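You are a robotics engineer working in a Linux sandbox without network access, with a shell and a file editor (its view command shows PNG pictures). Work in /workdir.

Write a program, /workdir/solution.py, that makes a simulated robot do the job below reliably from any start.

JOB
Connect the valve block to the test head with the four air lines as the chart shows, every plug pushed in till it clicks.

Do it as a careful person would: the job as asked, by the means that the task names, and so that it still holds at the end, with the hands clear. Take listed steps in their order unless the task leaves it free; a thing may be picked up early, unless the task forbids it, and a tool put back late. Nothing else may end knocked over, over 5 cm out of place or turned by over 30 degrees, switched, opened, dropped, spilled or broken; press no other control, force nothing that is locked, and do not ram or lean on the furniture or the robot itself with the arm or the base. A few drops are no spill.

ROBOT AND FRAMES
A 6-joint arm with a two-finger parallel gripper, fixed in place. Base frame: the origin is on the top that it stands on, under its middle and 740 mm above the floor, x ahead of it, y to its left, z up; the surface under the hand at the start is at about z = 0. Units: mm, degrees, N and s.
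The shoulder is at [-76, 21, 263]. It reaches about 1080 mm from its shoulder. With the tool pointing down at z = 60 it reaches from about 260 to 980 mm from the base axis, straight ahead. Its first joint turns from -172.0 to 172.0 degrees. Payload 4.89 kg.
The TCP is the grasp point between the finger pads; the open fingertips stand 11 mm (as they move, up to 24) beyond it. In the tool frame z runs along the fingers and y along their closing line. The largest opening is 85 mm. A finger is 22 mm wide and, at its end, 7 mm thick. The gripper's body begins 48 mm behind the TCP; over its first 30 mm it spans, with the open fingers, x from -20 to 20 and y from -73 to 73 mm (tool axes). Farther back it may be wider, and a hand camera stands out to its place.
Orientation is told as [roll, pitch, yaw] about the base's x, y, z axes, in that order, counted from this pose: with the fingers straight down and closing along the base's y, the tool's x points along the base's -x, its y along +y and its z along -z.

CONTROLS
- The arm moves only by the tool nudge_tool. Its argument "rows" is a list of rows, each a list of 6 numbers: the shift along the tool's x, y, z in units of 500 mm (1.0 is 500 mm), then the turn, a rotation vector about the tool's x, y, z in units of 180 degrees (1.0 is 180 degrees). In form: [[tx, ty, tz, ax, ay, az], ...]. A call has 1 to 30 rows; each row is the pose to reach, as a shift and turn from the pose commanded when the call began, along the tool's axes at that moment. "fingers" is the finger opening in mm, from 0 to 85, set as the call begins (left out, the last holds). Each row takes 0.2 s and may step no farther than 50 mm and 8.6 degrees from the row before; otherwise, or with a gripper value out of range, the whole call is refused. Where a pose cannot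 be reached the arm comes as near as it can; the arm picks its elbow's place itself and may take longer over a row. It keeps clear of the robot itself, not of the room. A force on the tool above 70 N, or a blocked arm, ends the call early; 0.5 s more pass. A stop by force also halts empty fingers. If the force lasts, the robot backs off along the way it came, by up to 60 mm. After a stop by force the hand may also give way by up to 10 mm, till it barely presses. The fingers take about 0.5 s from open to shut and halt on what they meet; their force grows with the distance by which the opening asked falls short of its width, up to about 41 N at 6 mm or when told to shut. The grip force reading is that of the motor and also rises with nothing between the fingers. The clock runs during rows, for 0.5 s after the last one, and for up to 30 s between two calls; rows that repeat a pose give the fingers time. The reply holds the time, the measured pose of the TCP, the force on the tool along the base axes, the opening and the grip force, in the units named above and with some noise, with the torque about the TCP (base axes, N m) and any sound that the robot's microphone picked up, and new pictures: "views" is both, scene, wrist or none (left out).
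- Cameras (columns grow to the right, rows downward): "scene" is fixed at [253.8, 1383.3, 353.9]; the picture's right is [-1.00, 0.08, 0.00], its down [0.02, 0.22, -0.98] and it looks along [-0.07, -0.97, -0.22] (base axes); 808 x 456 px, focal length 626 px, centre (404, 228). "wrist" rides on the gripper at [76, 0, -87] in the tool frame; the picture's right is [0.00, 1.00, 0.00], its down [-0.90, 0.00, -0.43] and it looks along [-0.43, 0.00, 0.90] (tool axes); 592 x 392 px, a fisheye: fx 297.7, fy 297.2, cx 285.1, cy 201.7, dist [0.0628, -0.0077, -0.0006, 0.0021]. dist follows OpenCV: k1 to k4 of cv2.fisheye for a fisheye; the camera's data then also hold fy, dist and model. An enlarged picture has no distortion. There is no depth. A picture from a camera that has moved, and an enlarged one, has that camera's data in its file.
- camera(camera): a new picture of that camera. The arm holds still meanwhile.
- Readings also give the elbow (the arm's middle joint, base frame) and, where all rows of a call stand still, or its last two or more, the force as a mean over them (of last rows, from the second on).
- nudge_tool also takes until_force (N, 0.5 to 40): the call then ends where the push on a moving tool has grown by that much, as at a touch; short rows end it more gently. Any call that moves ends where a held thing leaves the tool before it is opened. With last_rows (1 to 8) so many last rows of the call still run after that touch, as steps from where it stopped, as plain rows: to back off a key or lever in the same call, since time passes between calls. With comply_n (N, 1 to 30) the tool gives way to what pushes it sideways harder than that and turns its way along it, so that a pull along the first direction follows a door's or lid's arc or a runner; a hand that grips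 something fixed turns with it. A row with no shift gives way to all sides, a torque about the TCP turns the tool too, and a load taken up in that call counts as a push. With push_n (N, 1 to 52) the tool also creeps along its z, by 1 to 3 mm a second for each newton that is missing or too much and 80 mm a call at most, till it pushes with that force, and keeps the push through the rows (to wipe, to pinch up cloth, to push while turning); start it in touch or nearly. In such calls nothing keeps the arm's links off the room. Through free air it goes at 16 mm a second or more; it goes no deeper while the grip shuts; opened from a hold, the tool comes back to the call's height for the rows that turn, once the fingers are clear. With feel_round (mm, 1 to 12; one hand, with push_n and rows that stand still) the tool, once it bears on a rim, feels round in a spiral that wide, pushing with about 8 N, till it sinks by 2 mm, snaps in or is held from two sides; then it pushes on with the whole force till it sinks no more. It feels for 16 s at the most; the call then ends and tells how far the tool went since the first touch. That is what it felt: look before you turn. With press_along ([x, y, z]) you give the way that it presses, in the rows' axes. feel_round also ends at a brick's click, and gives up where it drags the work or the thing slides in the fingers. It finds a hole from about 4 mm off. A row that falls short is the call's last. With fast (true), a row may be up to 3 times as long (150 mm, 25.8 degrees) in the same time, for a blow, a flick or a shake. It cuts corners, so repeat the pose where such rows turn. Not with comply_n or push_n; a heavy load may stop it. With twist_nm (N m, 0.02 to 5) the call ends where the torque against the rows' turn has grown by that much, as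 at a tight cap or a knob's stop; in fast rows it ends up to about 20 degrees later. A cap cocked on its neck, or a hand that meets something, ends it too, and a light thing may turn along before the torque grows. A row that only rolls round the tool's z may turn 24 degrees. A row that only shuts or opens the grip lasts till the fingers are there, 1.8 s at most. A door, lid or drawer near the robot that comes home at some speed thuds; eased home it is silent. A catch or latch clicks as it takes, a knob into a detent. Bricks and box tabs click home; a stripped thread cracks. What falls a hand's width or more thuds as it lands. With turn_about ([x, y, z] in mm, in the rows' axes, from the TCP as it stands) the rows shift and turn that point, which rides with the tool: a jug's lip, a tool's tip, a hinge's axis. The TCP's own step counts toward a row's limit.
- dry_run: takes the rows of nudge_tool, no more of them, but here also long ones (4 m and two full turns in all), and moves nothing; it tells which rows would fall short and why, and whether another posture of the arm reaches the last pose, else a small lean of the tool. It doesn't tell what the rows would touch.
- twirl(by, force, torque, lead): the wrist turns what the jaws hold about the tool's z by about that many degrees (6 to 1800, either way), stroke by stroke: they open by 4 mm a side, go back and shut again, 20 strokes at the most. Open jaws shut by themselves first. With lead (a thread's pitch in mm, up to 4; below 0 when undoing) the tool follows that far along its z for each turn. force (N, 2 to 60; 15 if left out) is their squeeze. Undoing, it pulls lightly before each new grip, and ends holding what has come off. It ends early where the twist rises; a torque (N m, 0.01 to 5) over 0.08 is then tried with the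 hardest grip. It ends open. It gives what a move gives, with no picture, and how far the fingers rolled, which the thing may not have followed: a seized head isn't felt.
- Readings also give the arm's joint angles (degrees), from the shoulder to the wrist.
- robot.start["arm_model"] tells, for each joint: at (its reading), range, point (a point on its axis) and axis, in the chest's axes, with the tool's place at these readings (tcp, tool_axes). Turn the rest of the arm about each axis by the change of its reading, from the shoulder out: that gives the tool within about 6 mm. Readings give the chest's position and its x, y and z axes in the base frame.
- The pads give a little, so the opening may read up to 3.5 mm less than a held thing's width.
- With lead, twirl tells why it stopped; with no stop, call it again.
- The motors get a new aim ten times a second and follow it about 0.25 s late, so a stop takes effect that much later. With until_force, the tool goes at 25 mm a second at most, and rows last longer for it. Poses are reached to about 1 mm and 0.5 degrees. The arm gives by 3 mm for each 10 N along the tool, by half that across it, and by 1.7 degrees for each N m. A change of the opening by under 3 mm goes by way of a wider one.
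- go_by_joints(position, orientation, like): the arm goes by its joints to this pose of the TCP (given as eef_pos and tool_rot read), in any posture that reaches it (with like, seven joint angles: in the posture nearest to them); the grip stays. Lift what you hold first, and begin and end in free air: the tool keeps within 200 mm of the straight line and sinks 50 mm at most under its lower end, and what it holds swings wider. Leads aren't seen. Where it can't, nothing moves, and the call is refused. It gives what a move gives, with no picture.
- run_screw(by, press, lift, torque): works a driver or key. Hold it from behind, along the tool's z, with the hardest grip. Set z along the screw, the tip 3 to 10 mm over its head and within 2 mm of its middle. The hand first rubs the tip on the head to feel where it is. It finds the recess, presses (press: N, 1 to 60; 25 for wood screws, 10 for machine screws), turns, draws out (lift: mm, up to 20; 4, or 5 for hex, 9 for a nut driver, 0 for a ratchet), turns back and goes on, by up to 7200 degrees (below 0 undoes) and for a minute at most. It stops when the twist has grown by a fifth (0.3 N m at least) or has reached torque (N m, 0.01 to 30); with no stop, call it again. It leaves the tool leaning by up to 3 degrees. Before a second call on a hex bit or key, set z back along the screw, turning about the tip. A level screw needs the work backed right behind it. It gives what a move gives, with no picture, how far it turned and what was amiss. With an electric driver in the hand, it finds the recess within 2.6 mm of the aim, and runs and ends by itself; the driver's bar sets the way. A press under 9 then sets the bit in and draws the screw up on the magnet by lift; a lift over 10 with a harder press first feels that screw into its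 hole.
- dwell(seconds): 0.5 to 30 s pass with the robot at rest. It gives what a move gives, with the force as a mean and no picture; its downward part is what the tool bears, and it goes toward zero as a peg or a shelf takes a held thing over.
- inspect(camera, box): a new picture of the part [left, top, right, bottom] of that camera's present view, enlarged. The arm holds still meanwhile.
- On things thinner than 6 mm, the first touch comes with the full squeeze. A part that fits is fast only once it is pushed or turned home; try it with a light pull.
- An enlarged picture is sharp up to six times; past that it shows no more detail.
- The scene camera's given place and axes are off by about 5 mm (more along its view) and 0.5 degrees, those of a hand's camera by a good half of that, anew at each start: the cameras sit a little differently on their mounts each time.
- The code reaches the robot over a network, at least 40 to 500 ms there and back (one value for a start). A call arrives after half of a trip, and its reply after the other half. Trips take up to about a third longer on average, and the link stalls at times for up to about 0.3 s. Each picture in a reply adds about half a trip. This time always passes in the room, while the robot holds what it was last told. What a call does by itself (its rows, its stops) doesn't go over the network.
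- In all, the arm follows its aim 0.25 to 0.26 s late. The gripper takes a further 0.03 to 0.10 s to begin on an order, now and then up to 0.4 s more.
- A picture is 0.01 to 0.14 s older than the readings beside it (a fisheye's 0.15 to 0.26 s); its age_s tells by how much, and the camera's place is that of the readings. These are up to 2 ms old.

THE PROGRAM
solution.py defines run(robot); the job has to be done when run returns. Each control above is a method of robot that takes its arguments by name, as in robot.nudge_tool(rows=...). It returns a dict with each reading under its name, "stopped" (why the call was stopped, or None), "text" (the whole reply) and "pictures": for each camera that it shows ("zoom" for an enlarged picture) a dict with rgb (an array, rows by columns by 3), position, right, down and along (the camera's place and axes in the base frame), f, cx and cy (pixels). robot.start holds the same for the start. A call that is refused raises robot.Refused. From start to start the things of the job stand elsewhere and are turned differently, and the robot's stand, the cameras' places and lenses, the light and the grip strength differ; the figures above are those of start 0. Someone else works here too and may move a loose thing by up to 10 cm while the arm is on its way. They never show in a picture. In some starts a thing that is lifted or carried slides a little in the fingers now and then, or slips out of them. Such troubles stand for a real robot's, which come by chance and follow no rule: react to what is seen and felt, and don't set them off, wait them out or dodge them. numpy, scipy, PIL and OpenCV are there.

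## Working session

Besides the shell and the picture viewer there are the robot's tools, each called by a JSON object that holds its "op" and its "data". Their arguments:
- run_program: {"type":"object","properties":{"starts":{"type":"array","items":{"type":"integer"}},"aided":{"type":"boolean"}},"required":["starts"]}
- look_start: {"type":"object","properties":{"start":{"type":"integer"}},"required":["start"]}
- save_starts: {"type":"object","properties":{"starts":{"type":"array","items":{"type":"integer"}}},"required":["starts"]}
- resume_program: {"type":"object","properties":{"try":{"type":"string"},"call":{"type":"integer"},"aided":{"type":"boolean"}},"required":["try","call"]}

Start 0 reads:
t: 0.0
eef_pos: [9.5, 557.7, 325.2]
tool_rot: [0.0, 0.0, 0.0]
ft_force: [0.1, 0.0, 0.1]
torque: [0.02, -0.01, -0.01]
finger_gap: 85.2
grasp_force: 0.0
joint angles: [81.3, 9.3, 0.0, 97.8, 107.1, 90.0, 81.3]
elbow: [60.2, 69.7, 679.2]
chest position: [-0.0, -0.0, 263.0]
chest axes: [[1.0, 0.0, 0.0], [0.0, 1.0, 0.0], [0.0, 0.0, 1.0]]
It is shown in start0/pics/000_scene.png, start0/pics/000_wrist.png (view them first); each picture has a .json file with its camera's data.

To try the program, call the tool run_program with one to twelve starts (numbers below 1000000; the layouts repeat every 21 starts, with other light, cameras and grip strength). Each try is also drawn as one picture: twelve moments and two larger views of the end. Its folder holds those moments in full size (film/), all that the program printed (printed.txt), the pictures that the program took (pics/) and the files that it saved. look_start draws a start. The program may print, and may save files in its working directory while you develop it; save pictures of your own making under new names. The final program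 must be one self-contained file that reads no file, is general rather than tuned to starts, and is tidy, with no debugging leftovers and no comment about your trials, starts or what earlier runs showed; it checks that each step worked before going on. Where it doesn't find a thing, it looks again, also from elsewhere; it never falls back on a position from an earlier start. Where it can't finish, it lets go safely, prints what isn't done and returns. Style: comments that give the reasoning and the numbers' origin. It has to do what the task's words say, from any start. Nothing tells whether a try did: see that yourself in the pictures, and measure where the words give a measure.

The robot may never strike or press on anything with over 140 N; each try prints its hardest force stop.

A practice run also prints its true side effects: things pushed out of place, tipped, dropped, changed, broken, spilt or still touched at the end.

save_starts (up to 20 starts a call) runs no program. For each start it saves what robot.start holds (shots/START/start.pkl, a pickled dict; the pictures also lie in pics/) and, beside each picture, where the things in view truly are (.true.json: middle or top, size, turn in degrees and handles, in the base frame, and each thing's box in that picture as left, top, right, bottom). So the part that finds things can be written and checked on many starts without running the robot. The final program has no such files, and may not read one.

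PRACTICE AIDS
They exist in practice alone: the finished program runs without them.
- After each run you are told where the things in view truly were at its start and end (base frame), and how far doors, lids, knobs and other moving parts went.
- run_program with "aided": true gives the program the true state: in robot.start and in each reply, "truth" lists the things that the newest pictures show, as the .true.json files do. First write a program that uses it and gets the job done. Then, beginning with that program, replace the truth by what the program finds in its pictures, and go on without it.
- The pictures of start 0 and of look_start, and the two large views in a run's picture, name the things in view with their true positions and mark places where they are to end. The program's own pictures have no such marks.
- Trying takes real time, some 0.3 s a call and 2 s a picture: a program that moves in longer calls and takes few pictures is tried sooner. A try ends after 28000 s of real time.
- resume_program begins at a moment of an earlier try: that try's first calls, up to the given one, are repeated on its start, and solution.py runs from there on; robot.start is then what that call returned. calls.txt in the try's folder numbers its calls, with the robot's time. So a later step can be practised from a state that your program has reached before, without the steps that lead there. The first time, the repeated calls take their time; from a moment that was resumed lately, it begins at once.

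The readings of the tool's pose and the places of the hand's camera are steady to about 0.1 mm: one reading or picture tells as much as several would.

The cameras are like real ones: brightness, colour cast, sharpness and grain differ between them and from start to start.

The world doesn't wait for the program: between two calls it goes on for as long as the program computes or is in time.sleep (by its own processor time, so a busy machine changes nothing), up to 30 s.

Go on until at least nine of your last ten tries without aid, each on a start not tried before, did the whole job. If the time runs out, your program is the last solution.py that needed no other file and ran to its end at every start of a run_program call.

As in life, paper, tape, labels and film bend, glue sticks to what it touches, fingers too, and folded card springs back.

```bash
cd /workdir; ls -laR . | head -50; cat start0/pics/*.json
```

```text
.:
total 16
drwxr-xr-x  4 agent agent 4096 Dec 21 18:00 .
drwxr-xr-x 22 root  root  4096 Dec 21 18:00 ..
drwxr-xr-x  2 agent agent 4096 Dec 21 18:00 pics
drwxr-xr-x  3 agent agent 4096 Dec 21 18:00 start0

./pics:
total 8
drwxr-xr-x 2 agent agent 4096 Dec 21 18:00 .
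drwxr-xr-x 4 agent agent 4096 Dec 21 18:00 ..

./start0:
total 12
drwxr-xr-x 3 agent agent 4096 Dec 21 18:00 .
drwxr-xr-x 4 agent agent 4096 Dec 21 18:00 ..
drwxr-xr-x 2 agent agent 4096 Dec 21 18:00 pics

./start0/pics:
total 776
drwxr-xr-x 2 agent agent   4096 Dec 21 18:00 .
drwxr-xr-x 3 agent agent   4096 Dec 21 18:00 ..
-rw-r--r-- 1 agent agent    196 Jan  1  1970 000_scene.json
-rw-r--r-- 1 agent agent 462141 Jan  1  1970 000_scene.png
-rw-r--r-- 1 agent agent    270 Jan  1  1970 000_wrist.json
-rw-r--r-- 1 agent agent 311849 Jan  1  1970 000_wrist.png
{"position": [253.8, 1383.3, 353.9], "right": [-0.9971, 0.0764, 0.0], "down": [0.0166, 0.2167, -0.9761], "along": [-0.0746, -0.9732, -0.2173], "f": 626.4, "cx": 404.0, "cy": 228.0, "age_s": 0.122}{"position": [-66.3, 557.3, 412.9], "right": [-0.0004, 1.0, 0.0012], "down": [0.9033, -0.0001, 0.4291], "along": [0.4291, 0.0013, -0.9033], "f": 297.7, "cx": 285.1, "cy": 201.7, "fy": 297.2, "dist": [0.0628, -0.0077, -0.0006, 0.0021], "model": "fisheye", "age_s": 0.239}
```

View /workdir/start0/pics/000_scene.png

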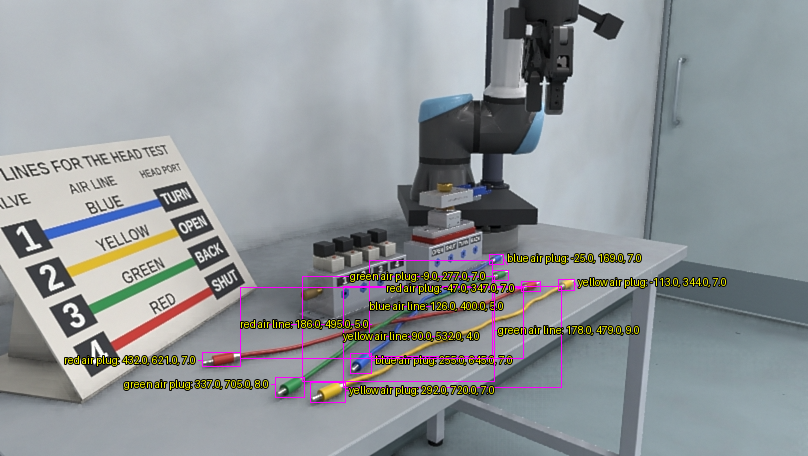

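View /workdir/start0/pics/000_wrist.png

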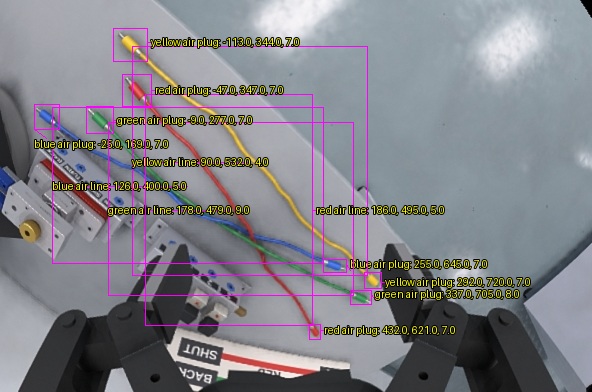

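{"op": "save_starts", "data": {"starts": [0,1,2,3,4,5,6,7,8,9,10,11,12,13,14,15,16,17,18,19]}}

```text
shots/0: start.pkl, pics/000_scene.true.json, pics/000_wrist.true.json
shots/1: start.pkl, pics/000_scene.true.json, pics/000_wrist.true.json
shots/2: start.pkl, pics/000_scene.true.json, pics/000_wrist.true.json
shots/3: start.pkl, pics/000_scene.true.json, pics/000_wrist.true.json
shots/4: start.pkl, pics/000_scene.true.json, pics/000_wrist.true.json
shots/5: start.pkl, pics/000_scene.true.json, pics/000_wrist.true.json
shots/6: start.pkl, pics/000_scene.true.json, pics/000_wrist.true.json
shots/7: start.pkl, pics/000_scene.true.json, pics/000_wrist.true.json
shots/8: start.pkl, pics/000_scene.true.json, pics/000_wrist.true.json
shots/9: start.pkl, pics/000_scene.true.json, pics/000_wrist.true.json
shots/10: start.pkl, pics/000_scene.true.json, pics/000_wrist.true.json
shots/11: start.pkl, pics/000_scene.true.json, pics/000_wrist.true.json
shots/12: start.pkl, pics/000_scene.true.json, pics/000_wrist.true.json
shots/13: start.pkl, pics/000_scene.true.json, pics/000_wrist.true.json
shots/14: start.pkl, pics/000_scene.true.json, pics/000_wrist.true.json
shots/15: start.pkl, pics/000_scene.true.json, pics/000_wrist.true.json
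shots/16: start.pkl, pics/000_scene.true.json, pics/000_wrist.true.json
shots/17: start.pkl, pics/000_scene.true.json, pics/000_wrist.true.json
shots/18: start.pkl, pics/000_scene.true.json, pics/000_wrist.true.json
shots/19: start.pkl, pics/000_scene.true.json, pics/000_wrist.true.json
```

```bash
cd /workdir; ls -R shots | head -30; cat shots/0/pics/*.true.json; nproc; free -g; python3 -V; pip list 2>/dev/null
```

```text
shots:
0
1
10
11
12
13
14
15
16
17
18
19
2
3
4
5
6
7
8
9

shots/0:
pics
start.pkl

shots/0/pics:
000_scene.json
000_scene.png
000_scene.true.json
{"time_s": 0.0, "things": [{"name": "blue air line", "centre": [126.0, 400.0, 5.0], "corners": [[-12.0, 186.0, 7.0], [-12.0, 186.0, 7.0], [245.0, 626.0, 7.0], [245.0, 626.0, 7.0]], "top_z": 10.0, "box": [369, 260, 492, 356]}, {"name": "blue air plug", "centre": [255.0, 645.0, 7.0], "size": [14.0, 14.0, 47.0], "yaw": -26.0, "tilt": 90, "foot_top_z": [0.0, 14.0], "box": [350, 353, 371, 373]}, {"name": "blue air plug", "centre": [-25.0, 169.0, 7.0], "size": [14.0, 14.0, 47.0], "yaw": 141.0, "tilt": 90, "foot_top_z": [-1.0, 15.0], "box": [489, 254, 503, 264]}, {"name": "yellow air line", "centre": [90.0, 532.0, 4.0], "corners": [[-97.0, 358.0, 7.0], [276.0, 706.0, 7.0], [276.0, 706.0, 7.0], [-97.0, 358.0, 7.0]], "top_z": 7.0, "box": [343, 286, 561, 387]}, {"name": "yellow air plug", "centre": [292.0, 720.0, 7.0], "size": [14.0, 14.0, 47.0], "yaw": -39.0, "tilt": 90, "foot_top_z": [0.0, 14.0], "box": [310, 382, 345, 402]}, {"name": "yellow air plug", "centre": [-113.0, 344.0, 7.0], "size": [14.0, 14.0, 47.0], "yaw": 131.0, "tilt": 90, "foot_top_z": [0.0, 14.0], "box": [558, 279, 574, 290]}, {"name": "green air line", "centre": [178.0, 479.0, 9.0], "corners": [[7.0, 291.0, 7.0], [7.0, 291.0, 7.0], [326.0, 686.0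, 7.0], [326.0, 686.0, 7.0]], "top_z": 17.0, "box": [302, 276, 494, 381]}, {"name": "green air plug", "centre": [337.0, 705.0, 8.0], "size": [14.0, 14.0, 47.0], "yaw": -33.0, "tilt": 93, "foot_top_z": [-3.0, 19.0], "box": [275, 377, 304, 397]}, {"name": "green air plug", "centre": [-9.0, 277.0, 7.0], "size": [14.0, 14.0, 47.0], "yaw": 134.0, "tilt": 90, "foot_top_z": [-3.0, 17.0], "box": [492, 270, 508, 280]}, {"name": "red air line", "centre": [186.0, 495.0, 5.0], "corners": [[-29.0, 360.0, 7.0], [412.0, 612.0, 7.0], [412.0, 612.0, 7.0], [-29.0, 360.0, 7.0]], "top_z": 10.0, "box": [240, 287, 523, 358]}, {"name": "red air plug", "centre": [432.0, 621.0, 7.0], "size": [14.0, 14.0, 47.0], "yaw": 114.0, "tilt": 90, "foot_top_z": [-1.0, 15.0], "box": [202, 352, 240, 366]}, {"name": "red air plug", "centre": [-47.0, 347.0, 7.0], "size": [14.0, 14.0, 47.0], "yaw": -53.0, "tilt": 90, "foot_top_z": [-1.0, 15.0], "box": [521, 281, 540, 291]}]}{"time_s": 0.0, "things": [{"name": "blue air line", "centre": [126.0, 400.0, 5.0], "corners": [[-12.0, 186.0, 7.0], [-12.0, 186.0, 7.0], [245.0, 626.0, 7.0], [245.0, 626.0, 7.0]], "top_z": 10.0, "box": [52, 107, 323, 263]}, {"name": "blue air plug", "centre": [255.0, 645.0, 7.0], "size": [14.0, 14.0, 47.0], "yaw": -26.0, "tilt": 90, "foot_top_z": [0.0, 14.0], "box": [323, 259, 346, 272]}, {"name": "blue air plug", "centre": [-25.0, 169.0, 7.0], "size": [14.0, 14.0, 47.0], "yaw": 141.0, "tilt": 90, "foot_top_z": [-1.0, 15.0], "box": [34, 104, 59, 129]}, {"name": "yellow air line", "centre": [90.0, 532.0, 4.0], "corners": [[-97.0, 358.0, 7.0], [276.0, 706.0, 7.0], [276.0, 706.0, 7.0], [-97.0, 358.0, 7.0]], "top_z": 7.0, "box": [132, 46, 367, 275]}, {"name": "yellow air plug", "centre": [292.0, 720.0, 7.0], "size": [14.0, 14.0, 47.0], "yaw": -39.0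, "tilt": 90, "foot_top_z": [0.0, 14.0], "box": [364, 272, 381, 288]}, {"name": "yellow air plug", "centre": [-113.0, 344.0, 7.0], "size": [14.0, 14.0, 47.0], "yaw": 131.0, "tilt": 90, "foot_top_z": [0.0, 14.0], "box": [113, 28, 147, 61]}, {"name": "green air line", "centre": [178.0, 479.0, 9.0], "corners": [[7.0, 291.0, 7.0], [7.0, 291.0, 7.0], [326.0, 686.0, 7.0], [326.0, 686.0, 7.0]], "top_z": 17.0, "box": [108, 122, 353, 295]}, {"name": "green air plug", "centre": [337.0, 705.0, 8.0], "size": [14.0, 14.0, 47.0], "yaw": -33.0, "tilt": 93, "foot_top_z": [-3.0, 19.0], "box": [350, 290, 371, 304]}, {"name": "green air plug", "centre": [-9.0, 277.0, 7.0], "size": [14.0, 14.0, 47.0], "yaw": 134.0, "tilt": 90, "foot_top_z": [-3.0, 17.0], "box": [86, 106, 113, 133]}, {"name": "red air line", "centre": [186.0, 495.0, 5.0], "corners": [[-29.0, 360.0, 7.0], [412.0, 612.0, 7.0], [412.0, 612.0, 7.0], [-29.0, 360.0, 7.0]], "top_z": 10.0, "box": [145, 94, 312, 325]}, {"name": "red air plug", "centre": [432.0, 621.0, 7.0], "size": [14.0, 14.0, 47.0], "yaw": 114.0, "tilt": 90, "foot_top_z": [-1.0, 15.0], "box": [309, 324, 320, 339]}, {"name": "red air plug", "centre": [-47.0, 347.0, 7.0], "size": [14.0, 14.0, 47.0], "yaw": -53.0, "tilt": 90, "foot_top_z": [-1.0, 15.0], "box": [122, 74, 151, 106]}]}2
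               total        used        free      shared  buff/cache   available
Mem:               3           0           3           0           0           3
Swap:              0           0           0
Python 3.13.15
```

{"op": "save_starts", "data": {"starts": [20,21,22,23,24,25,26,27,28,29,30,31,32,33,34,35,36,37,38,39]}}

```text
shots/20: start.pkl, pics/000_scene.true.json, pics/000_wrist.true.json
shots/21: start.pkl, pics/000_scene.true.json, pics/000_wrist.true.json
shots/22: start.pkl, pics/000_scene.true.json, pics/000_wrist.true.json
shots/23: start.pkl, pics/000_scene.true.json, pics/000_wrist.true.json
shots/24: start.pkl, pics/000_scene.true.json, pics/000_wrist.true.json
shots/25: start.pkl, pics/000_scene.true.json, pics/000_wrist.true.json
shots/26: start.pkl, pics/000_scene.true.json, pics/000_wrist.true.json
shots/27: start.pkl, pics/000_scene.true.json, pics/000_wrist.true.json
shots/28: start.pkl, pics/000_scene.true.json, pics/000_wrist.true.json
shots/29: start.pkl, pics/000_scene.true.json, pics/000_wrist.true.json
shots/30: start.pkl, pics/000_scene.true.json, pics/000_wrist.true.json
shots/31: start.pkl, pics/000_scene.true.json, pics/000_wrist.true.json
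shots/32: start.pkl, pics/000_scene.true.json, pics/000_wrist.true.json
shots/33: start.pkl, pics/000_scene.true.json, pics/000_wrist.true.json
shots/34: start.pkl, pics/000_scene.true.json, pics/000_wrist.true.json
shots/35: start.pkl, pics/000_scene.true.json, pics/000_wrist.true.json
shots/36: start.pkl, pics/000_scene.true.json, pics/000_wrist.true.json
shots/37: start.pkl, pics/000_scene.true.json, pics/000_wrist.true.json
shots/38: start.pkl, pics/000_scene.true.json, pics/000_wrist.true.json
shots/39: start.pkl, pics/000_scene.true.json, pics/000_wrist.true.json
```

```bash
cd /workdir; mkdir -p dev; cat > dev/m1.py <<'E'
import pickle, numpy as np, cv2
from PIL import Image
s=pickle.load(open('shots/0/start.pkl','rb'))
for k,v in s.items():
    if k!='pictures': print(k,v)
for k,v in s['pictures'].items(): print(k,{a:(b if a!='rgb' else b.shape) for a,b in v.items()})
for g in range(4):
    ims=[]
    for i in range(g*6,g*6+6):
        try: s=pickle.load(open(f'shots/{i}/start.pkl','rb'))
        except: continue
        im=s['pictures']['scene']['rgb'].copy()
        cv2.putText(im,str(i),(10,30),0,1,(255,0,0),2)
        ims.append(im)
        print(i,s['eef_pos'],s['tool_rot'],s['pictures']['scene']['position'],im.shape,s['pictures']['scene']['f'],s['pictures']['wrist']['rgb'].shape, s['pictures']['wrist']['f'])
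    while len(ims)<6: ims.append(ims[0]*0)
    Image.fromarray(np.vstack([np.hstack(ims[j:j+2]) for j in (0,2,4)])).save(f'dev/scenes{g}.png')
E
python3 dev/m1.py; python3 -c "import cv2,scipy,numpy,PIL; print(cv2.__version__,scipy.__version__,numpy.__version__,PIL.__version__)"; fc-list | head; find / -name "*.ttf" 2>/dev/null | head
```

```text
stopped None
text t: 0.0
eef_pos: [9.5, 557.7, 325.2]
tool_rot: [0.0, 0.0, 0.0]
ft_force: [0.1, 0.0, 0.1]
torque: [0.02, -0.01, -0.01]
finger_gap: 85.2
grasp_force: 0.0
joint angles: [81.3, 9.3, 0.0, 97.8, 107.1, 90.0, 81.3]
elbow: [60.2, 69.7, 679.2]
chest position: [-0.0, -0.0, 263.0]
chest axes: [[1.0, 0.0, 0.0], [0.0, 1.0, 0.0], [0.0, 0.0, 1.0]]
t 0.0
eef_pos [9.5, 557.7, 325.2]
tool_rot [0.0, 0.0, 0.0]
ft_force [0.1, 0.0, 0.1]
torque [0.02, -0.01, -0.01]
finger_gap 85.2
grasp_force 0.0
joint angles [81.3, 9.3, 0.0, 97.8, 107.1, 90.0, 81.3]
elbow [60.2, 69.7, 679.2]
chest position [-0.0, -0.0, 263.0]
chest axes [[1.0, 0.0, 0.0], [0.0, 1.0, 0.0], [0.0, 0.0, 1.0]]
arm_model {'at': [81.32, 9.34, 0.0, 97.75, 107.1, 90.0, 81.32], 'range': [[-170.0, 170.0], [-95.0, 112.0], [0.0, 0.0], [2.0, 164.0], [-66.0, 273.0], [-170.0, 170.0], [-175.0, 175.0]], 'point': [[60.0, 0.0, 0.0], [-76.4, 20.8, 0.0], [-76.4, 20.8, 0.0], [63.5, 69.2, 419.4], [120.0, 439.6, 304.2], [-5.5, 458.8, 304.2], [9.5, 557.7, 204.2]], 'axis': [[0.0, 0.0, 1.0], [-0.9886, 0.1508, 0.0], [0.0, 0.0, 0.0], [-0.9886, 0.1508, 0.0], [0.9886, -0.1508, 0.0], [-0.1508, -0.9886, -0.0002], [0.0001, 0.0002, -1.0]], 'slides': [False, False, False, False, False, False, False], 'tcp': [9.6, 557.7, 62.2], 'tool_axes': [[-1.0, 0.0, -0.0001], [0.0, 1.0, 0.0002], [0.0001, 0.0002, -1.0]]}
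scene {'position': array([ 253.8, 1383.3,  353.9]), 'right': array([-0.9971,  0.0764,  0.    ]), 'down': array([ 0.0166,  0.2167, -0.9761]), 'along': array([-0.0746, -0.9732, -0.2173]), 'f': 626.4, 'cx': 404.0, 'cy': 228.0, 'age_s': 0.122, 'rgb': (456, 808, 3)}
wrist {'position': array([-66.3, 557.3, 412.9]), 'right': array([-4.0e-04,  1.0e+00,  1.2e-03]), 'down': array([ 9.033e-01, -1.000e-04,  4.291e-01]), 'along': array([ 0.4291,  0.0013, -0.9033]), 'f': 297.7, 'cx': 285.1, 'cy': 201.7, 'fy': 297.2, 'dist': array([ 0.0628, -0.0077, -0.0006,  0.0021]), 'model': 'fisheye', 'age_s': 0.239, 'rgb': (392, 592, 3)}
0 [9.5, 557.7, 325.2] [0.0, 0.0, 0.0] [ 253.8 1383.3  353.9] (456, 808, 3) 626.4 (392, 592, 3) 297.7
1 [550.5, 304.8, 372.7] [0.0, -0.1, 0.1] [1218.3  788.9  341.9] (456, 808, 3) 626.4 (392, 592, 3) 297.7
2 [259.2, 539.7, 344.4] [0.0, 0.0, 0.0] [ 805.2 1222.6  413.1] (456, 808, 3) 626.4 (392, 592, 3) 297.7
3 [38.8, -591.4, 342.9] [0.0, 0.0, -0.1] [1151.6  -15.6  502.2] (456, 808, 3) 626.4 (392, 592, 3) 297.7
4 [397.9, 422.9, 371.1] [0.0, 0.0, 0.0] [1290.   878.4  348.2] (456, 808, 3) 626.4 (392, 592, 3) 297.7
5 [150.8, 449.9, 311.7] [0.0, 0.0, 0.0] [1287.4  871.8  470.1] (456, 808, 3) 626.4 (392, 592, 3) 297.7
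6 [624.0, -85.0, 355.2] [0.0, 0.0, 0.0] [  943.8 -1230.5   376.2] (456, 808, 3) 626.4 (392, 592, 3) 297.7
7 [452.3, 431.6, 291.7] [0.0, 0.0, 0.0] [1316.1  821.3  512.4] (456, 808, 3) 586.3 (392, 592, 3) 297.7
8 [551.4, 236.7, 295.2] [0.0, 0.0, 0.0] [1386.5  774.7  446.3] (456, 808, 3) 598.1 (392, 592, 3) 297.7
9 [460.7, 194.4, 363.5] [0.0, 0.0, 0.0] [1021.2 1038.4  333.8] (456, 808, 3) 626.4 (392, 592, 3) 297.7
10 [20.8, -525.9, 312.9] [0.0, 0.0, 0.0] [  888.3 -1296.1   399.6] (456, 808, 3) 626.4 (392, 592, 3) 297.7
11 [508.1, 192.2, 346.7] [0.0, 0.0, 0.0] [ 964.7 1026.5  474.4] (456, 808, 3) 622.7 (392, 592, 3) 297.7
12 [239.1, 434.9, 365.0] [0.0, 0.0, 0.0] [1217.4  881.8  336.7] (456, 808, 3) 617.9 (392, 592, 3) 297.7
13 [569.1, 245.4, 290.8] [0.0, 0.0, 0.0] [1043.8 1073.1  577.2] (456, 808, 3) 626.4 (392, 592, 3) 297.7
14 [459.5, -226.6, 293.9] [0.0, 0.0, -0.1] [ 1449.5 -1220.7   463.8] (456, 808, 3) 626.4 (392, 592, 3) 297.7
15 [367.9, 398.2, 341.2] [0.0, 0.0, 0.0] [ -78.7 1361.   361.7] (456, 808, 3) 626.4 (392, 592, 3) 297.7
16 [591.3, -107.6, 305.7] [0.0, 0.0, 0.0] [ 1220.  -1521.5   573.5] (456, 808, 3) 626.4 (392, 592, 3) 297.7
17 [543.0, -84.9, 367.3] [0.0, 0.0, 0.0] [1272.4 1196.8  699.9] (456, 808, 3) 626.4 (392, 592, 3) 297.7
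18 [190.0, 389.3, 317.6] [0.0, 0.0, 0.0] [1138.   903.3  582.3] (456, 808, 3) 624.6 (392, 592, 3) 297.7
19 [435.0, -200.1, 343.5] [-0.1, 0.1, 0.0] [ 1001.8 -1173.3   363.9] (456, 808, 3) 626.4 (392, 592, 3) 297.7
20 [481.5, 362.7, 353.6] [0.0, 0.0, 0.0] [1213.7 1317.2  555.7] (456, 808, 3) 626.4 (392, 592, 3) 297.7
21 [311.4, 327.6, 342.2] [0.0, 0.0, 0.0] [ 226.9 1346.1  506. ] (456, 808, 3) 619.9 (392, 592, 3) 297.7
22 [626.3, 62.2, 385.3] [0.0, -0.1, 0.0] [1223.8  712.7  498.4] (456, 808, 3) 621.0 (392, 592, 3) 297.7
23 [386.2, 254.6, 284.3] [0.0, 0.0, 0.0] [ 890.  1155.2  499.6] (456, 808, 3) 626.4 (392, 592, 3) 297.7
4.12.0 1.16.1 2.3.5 12.3.0
```

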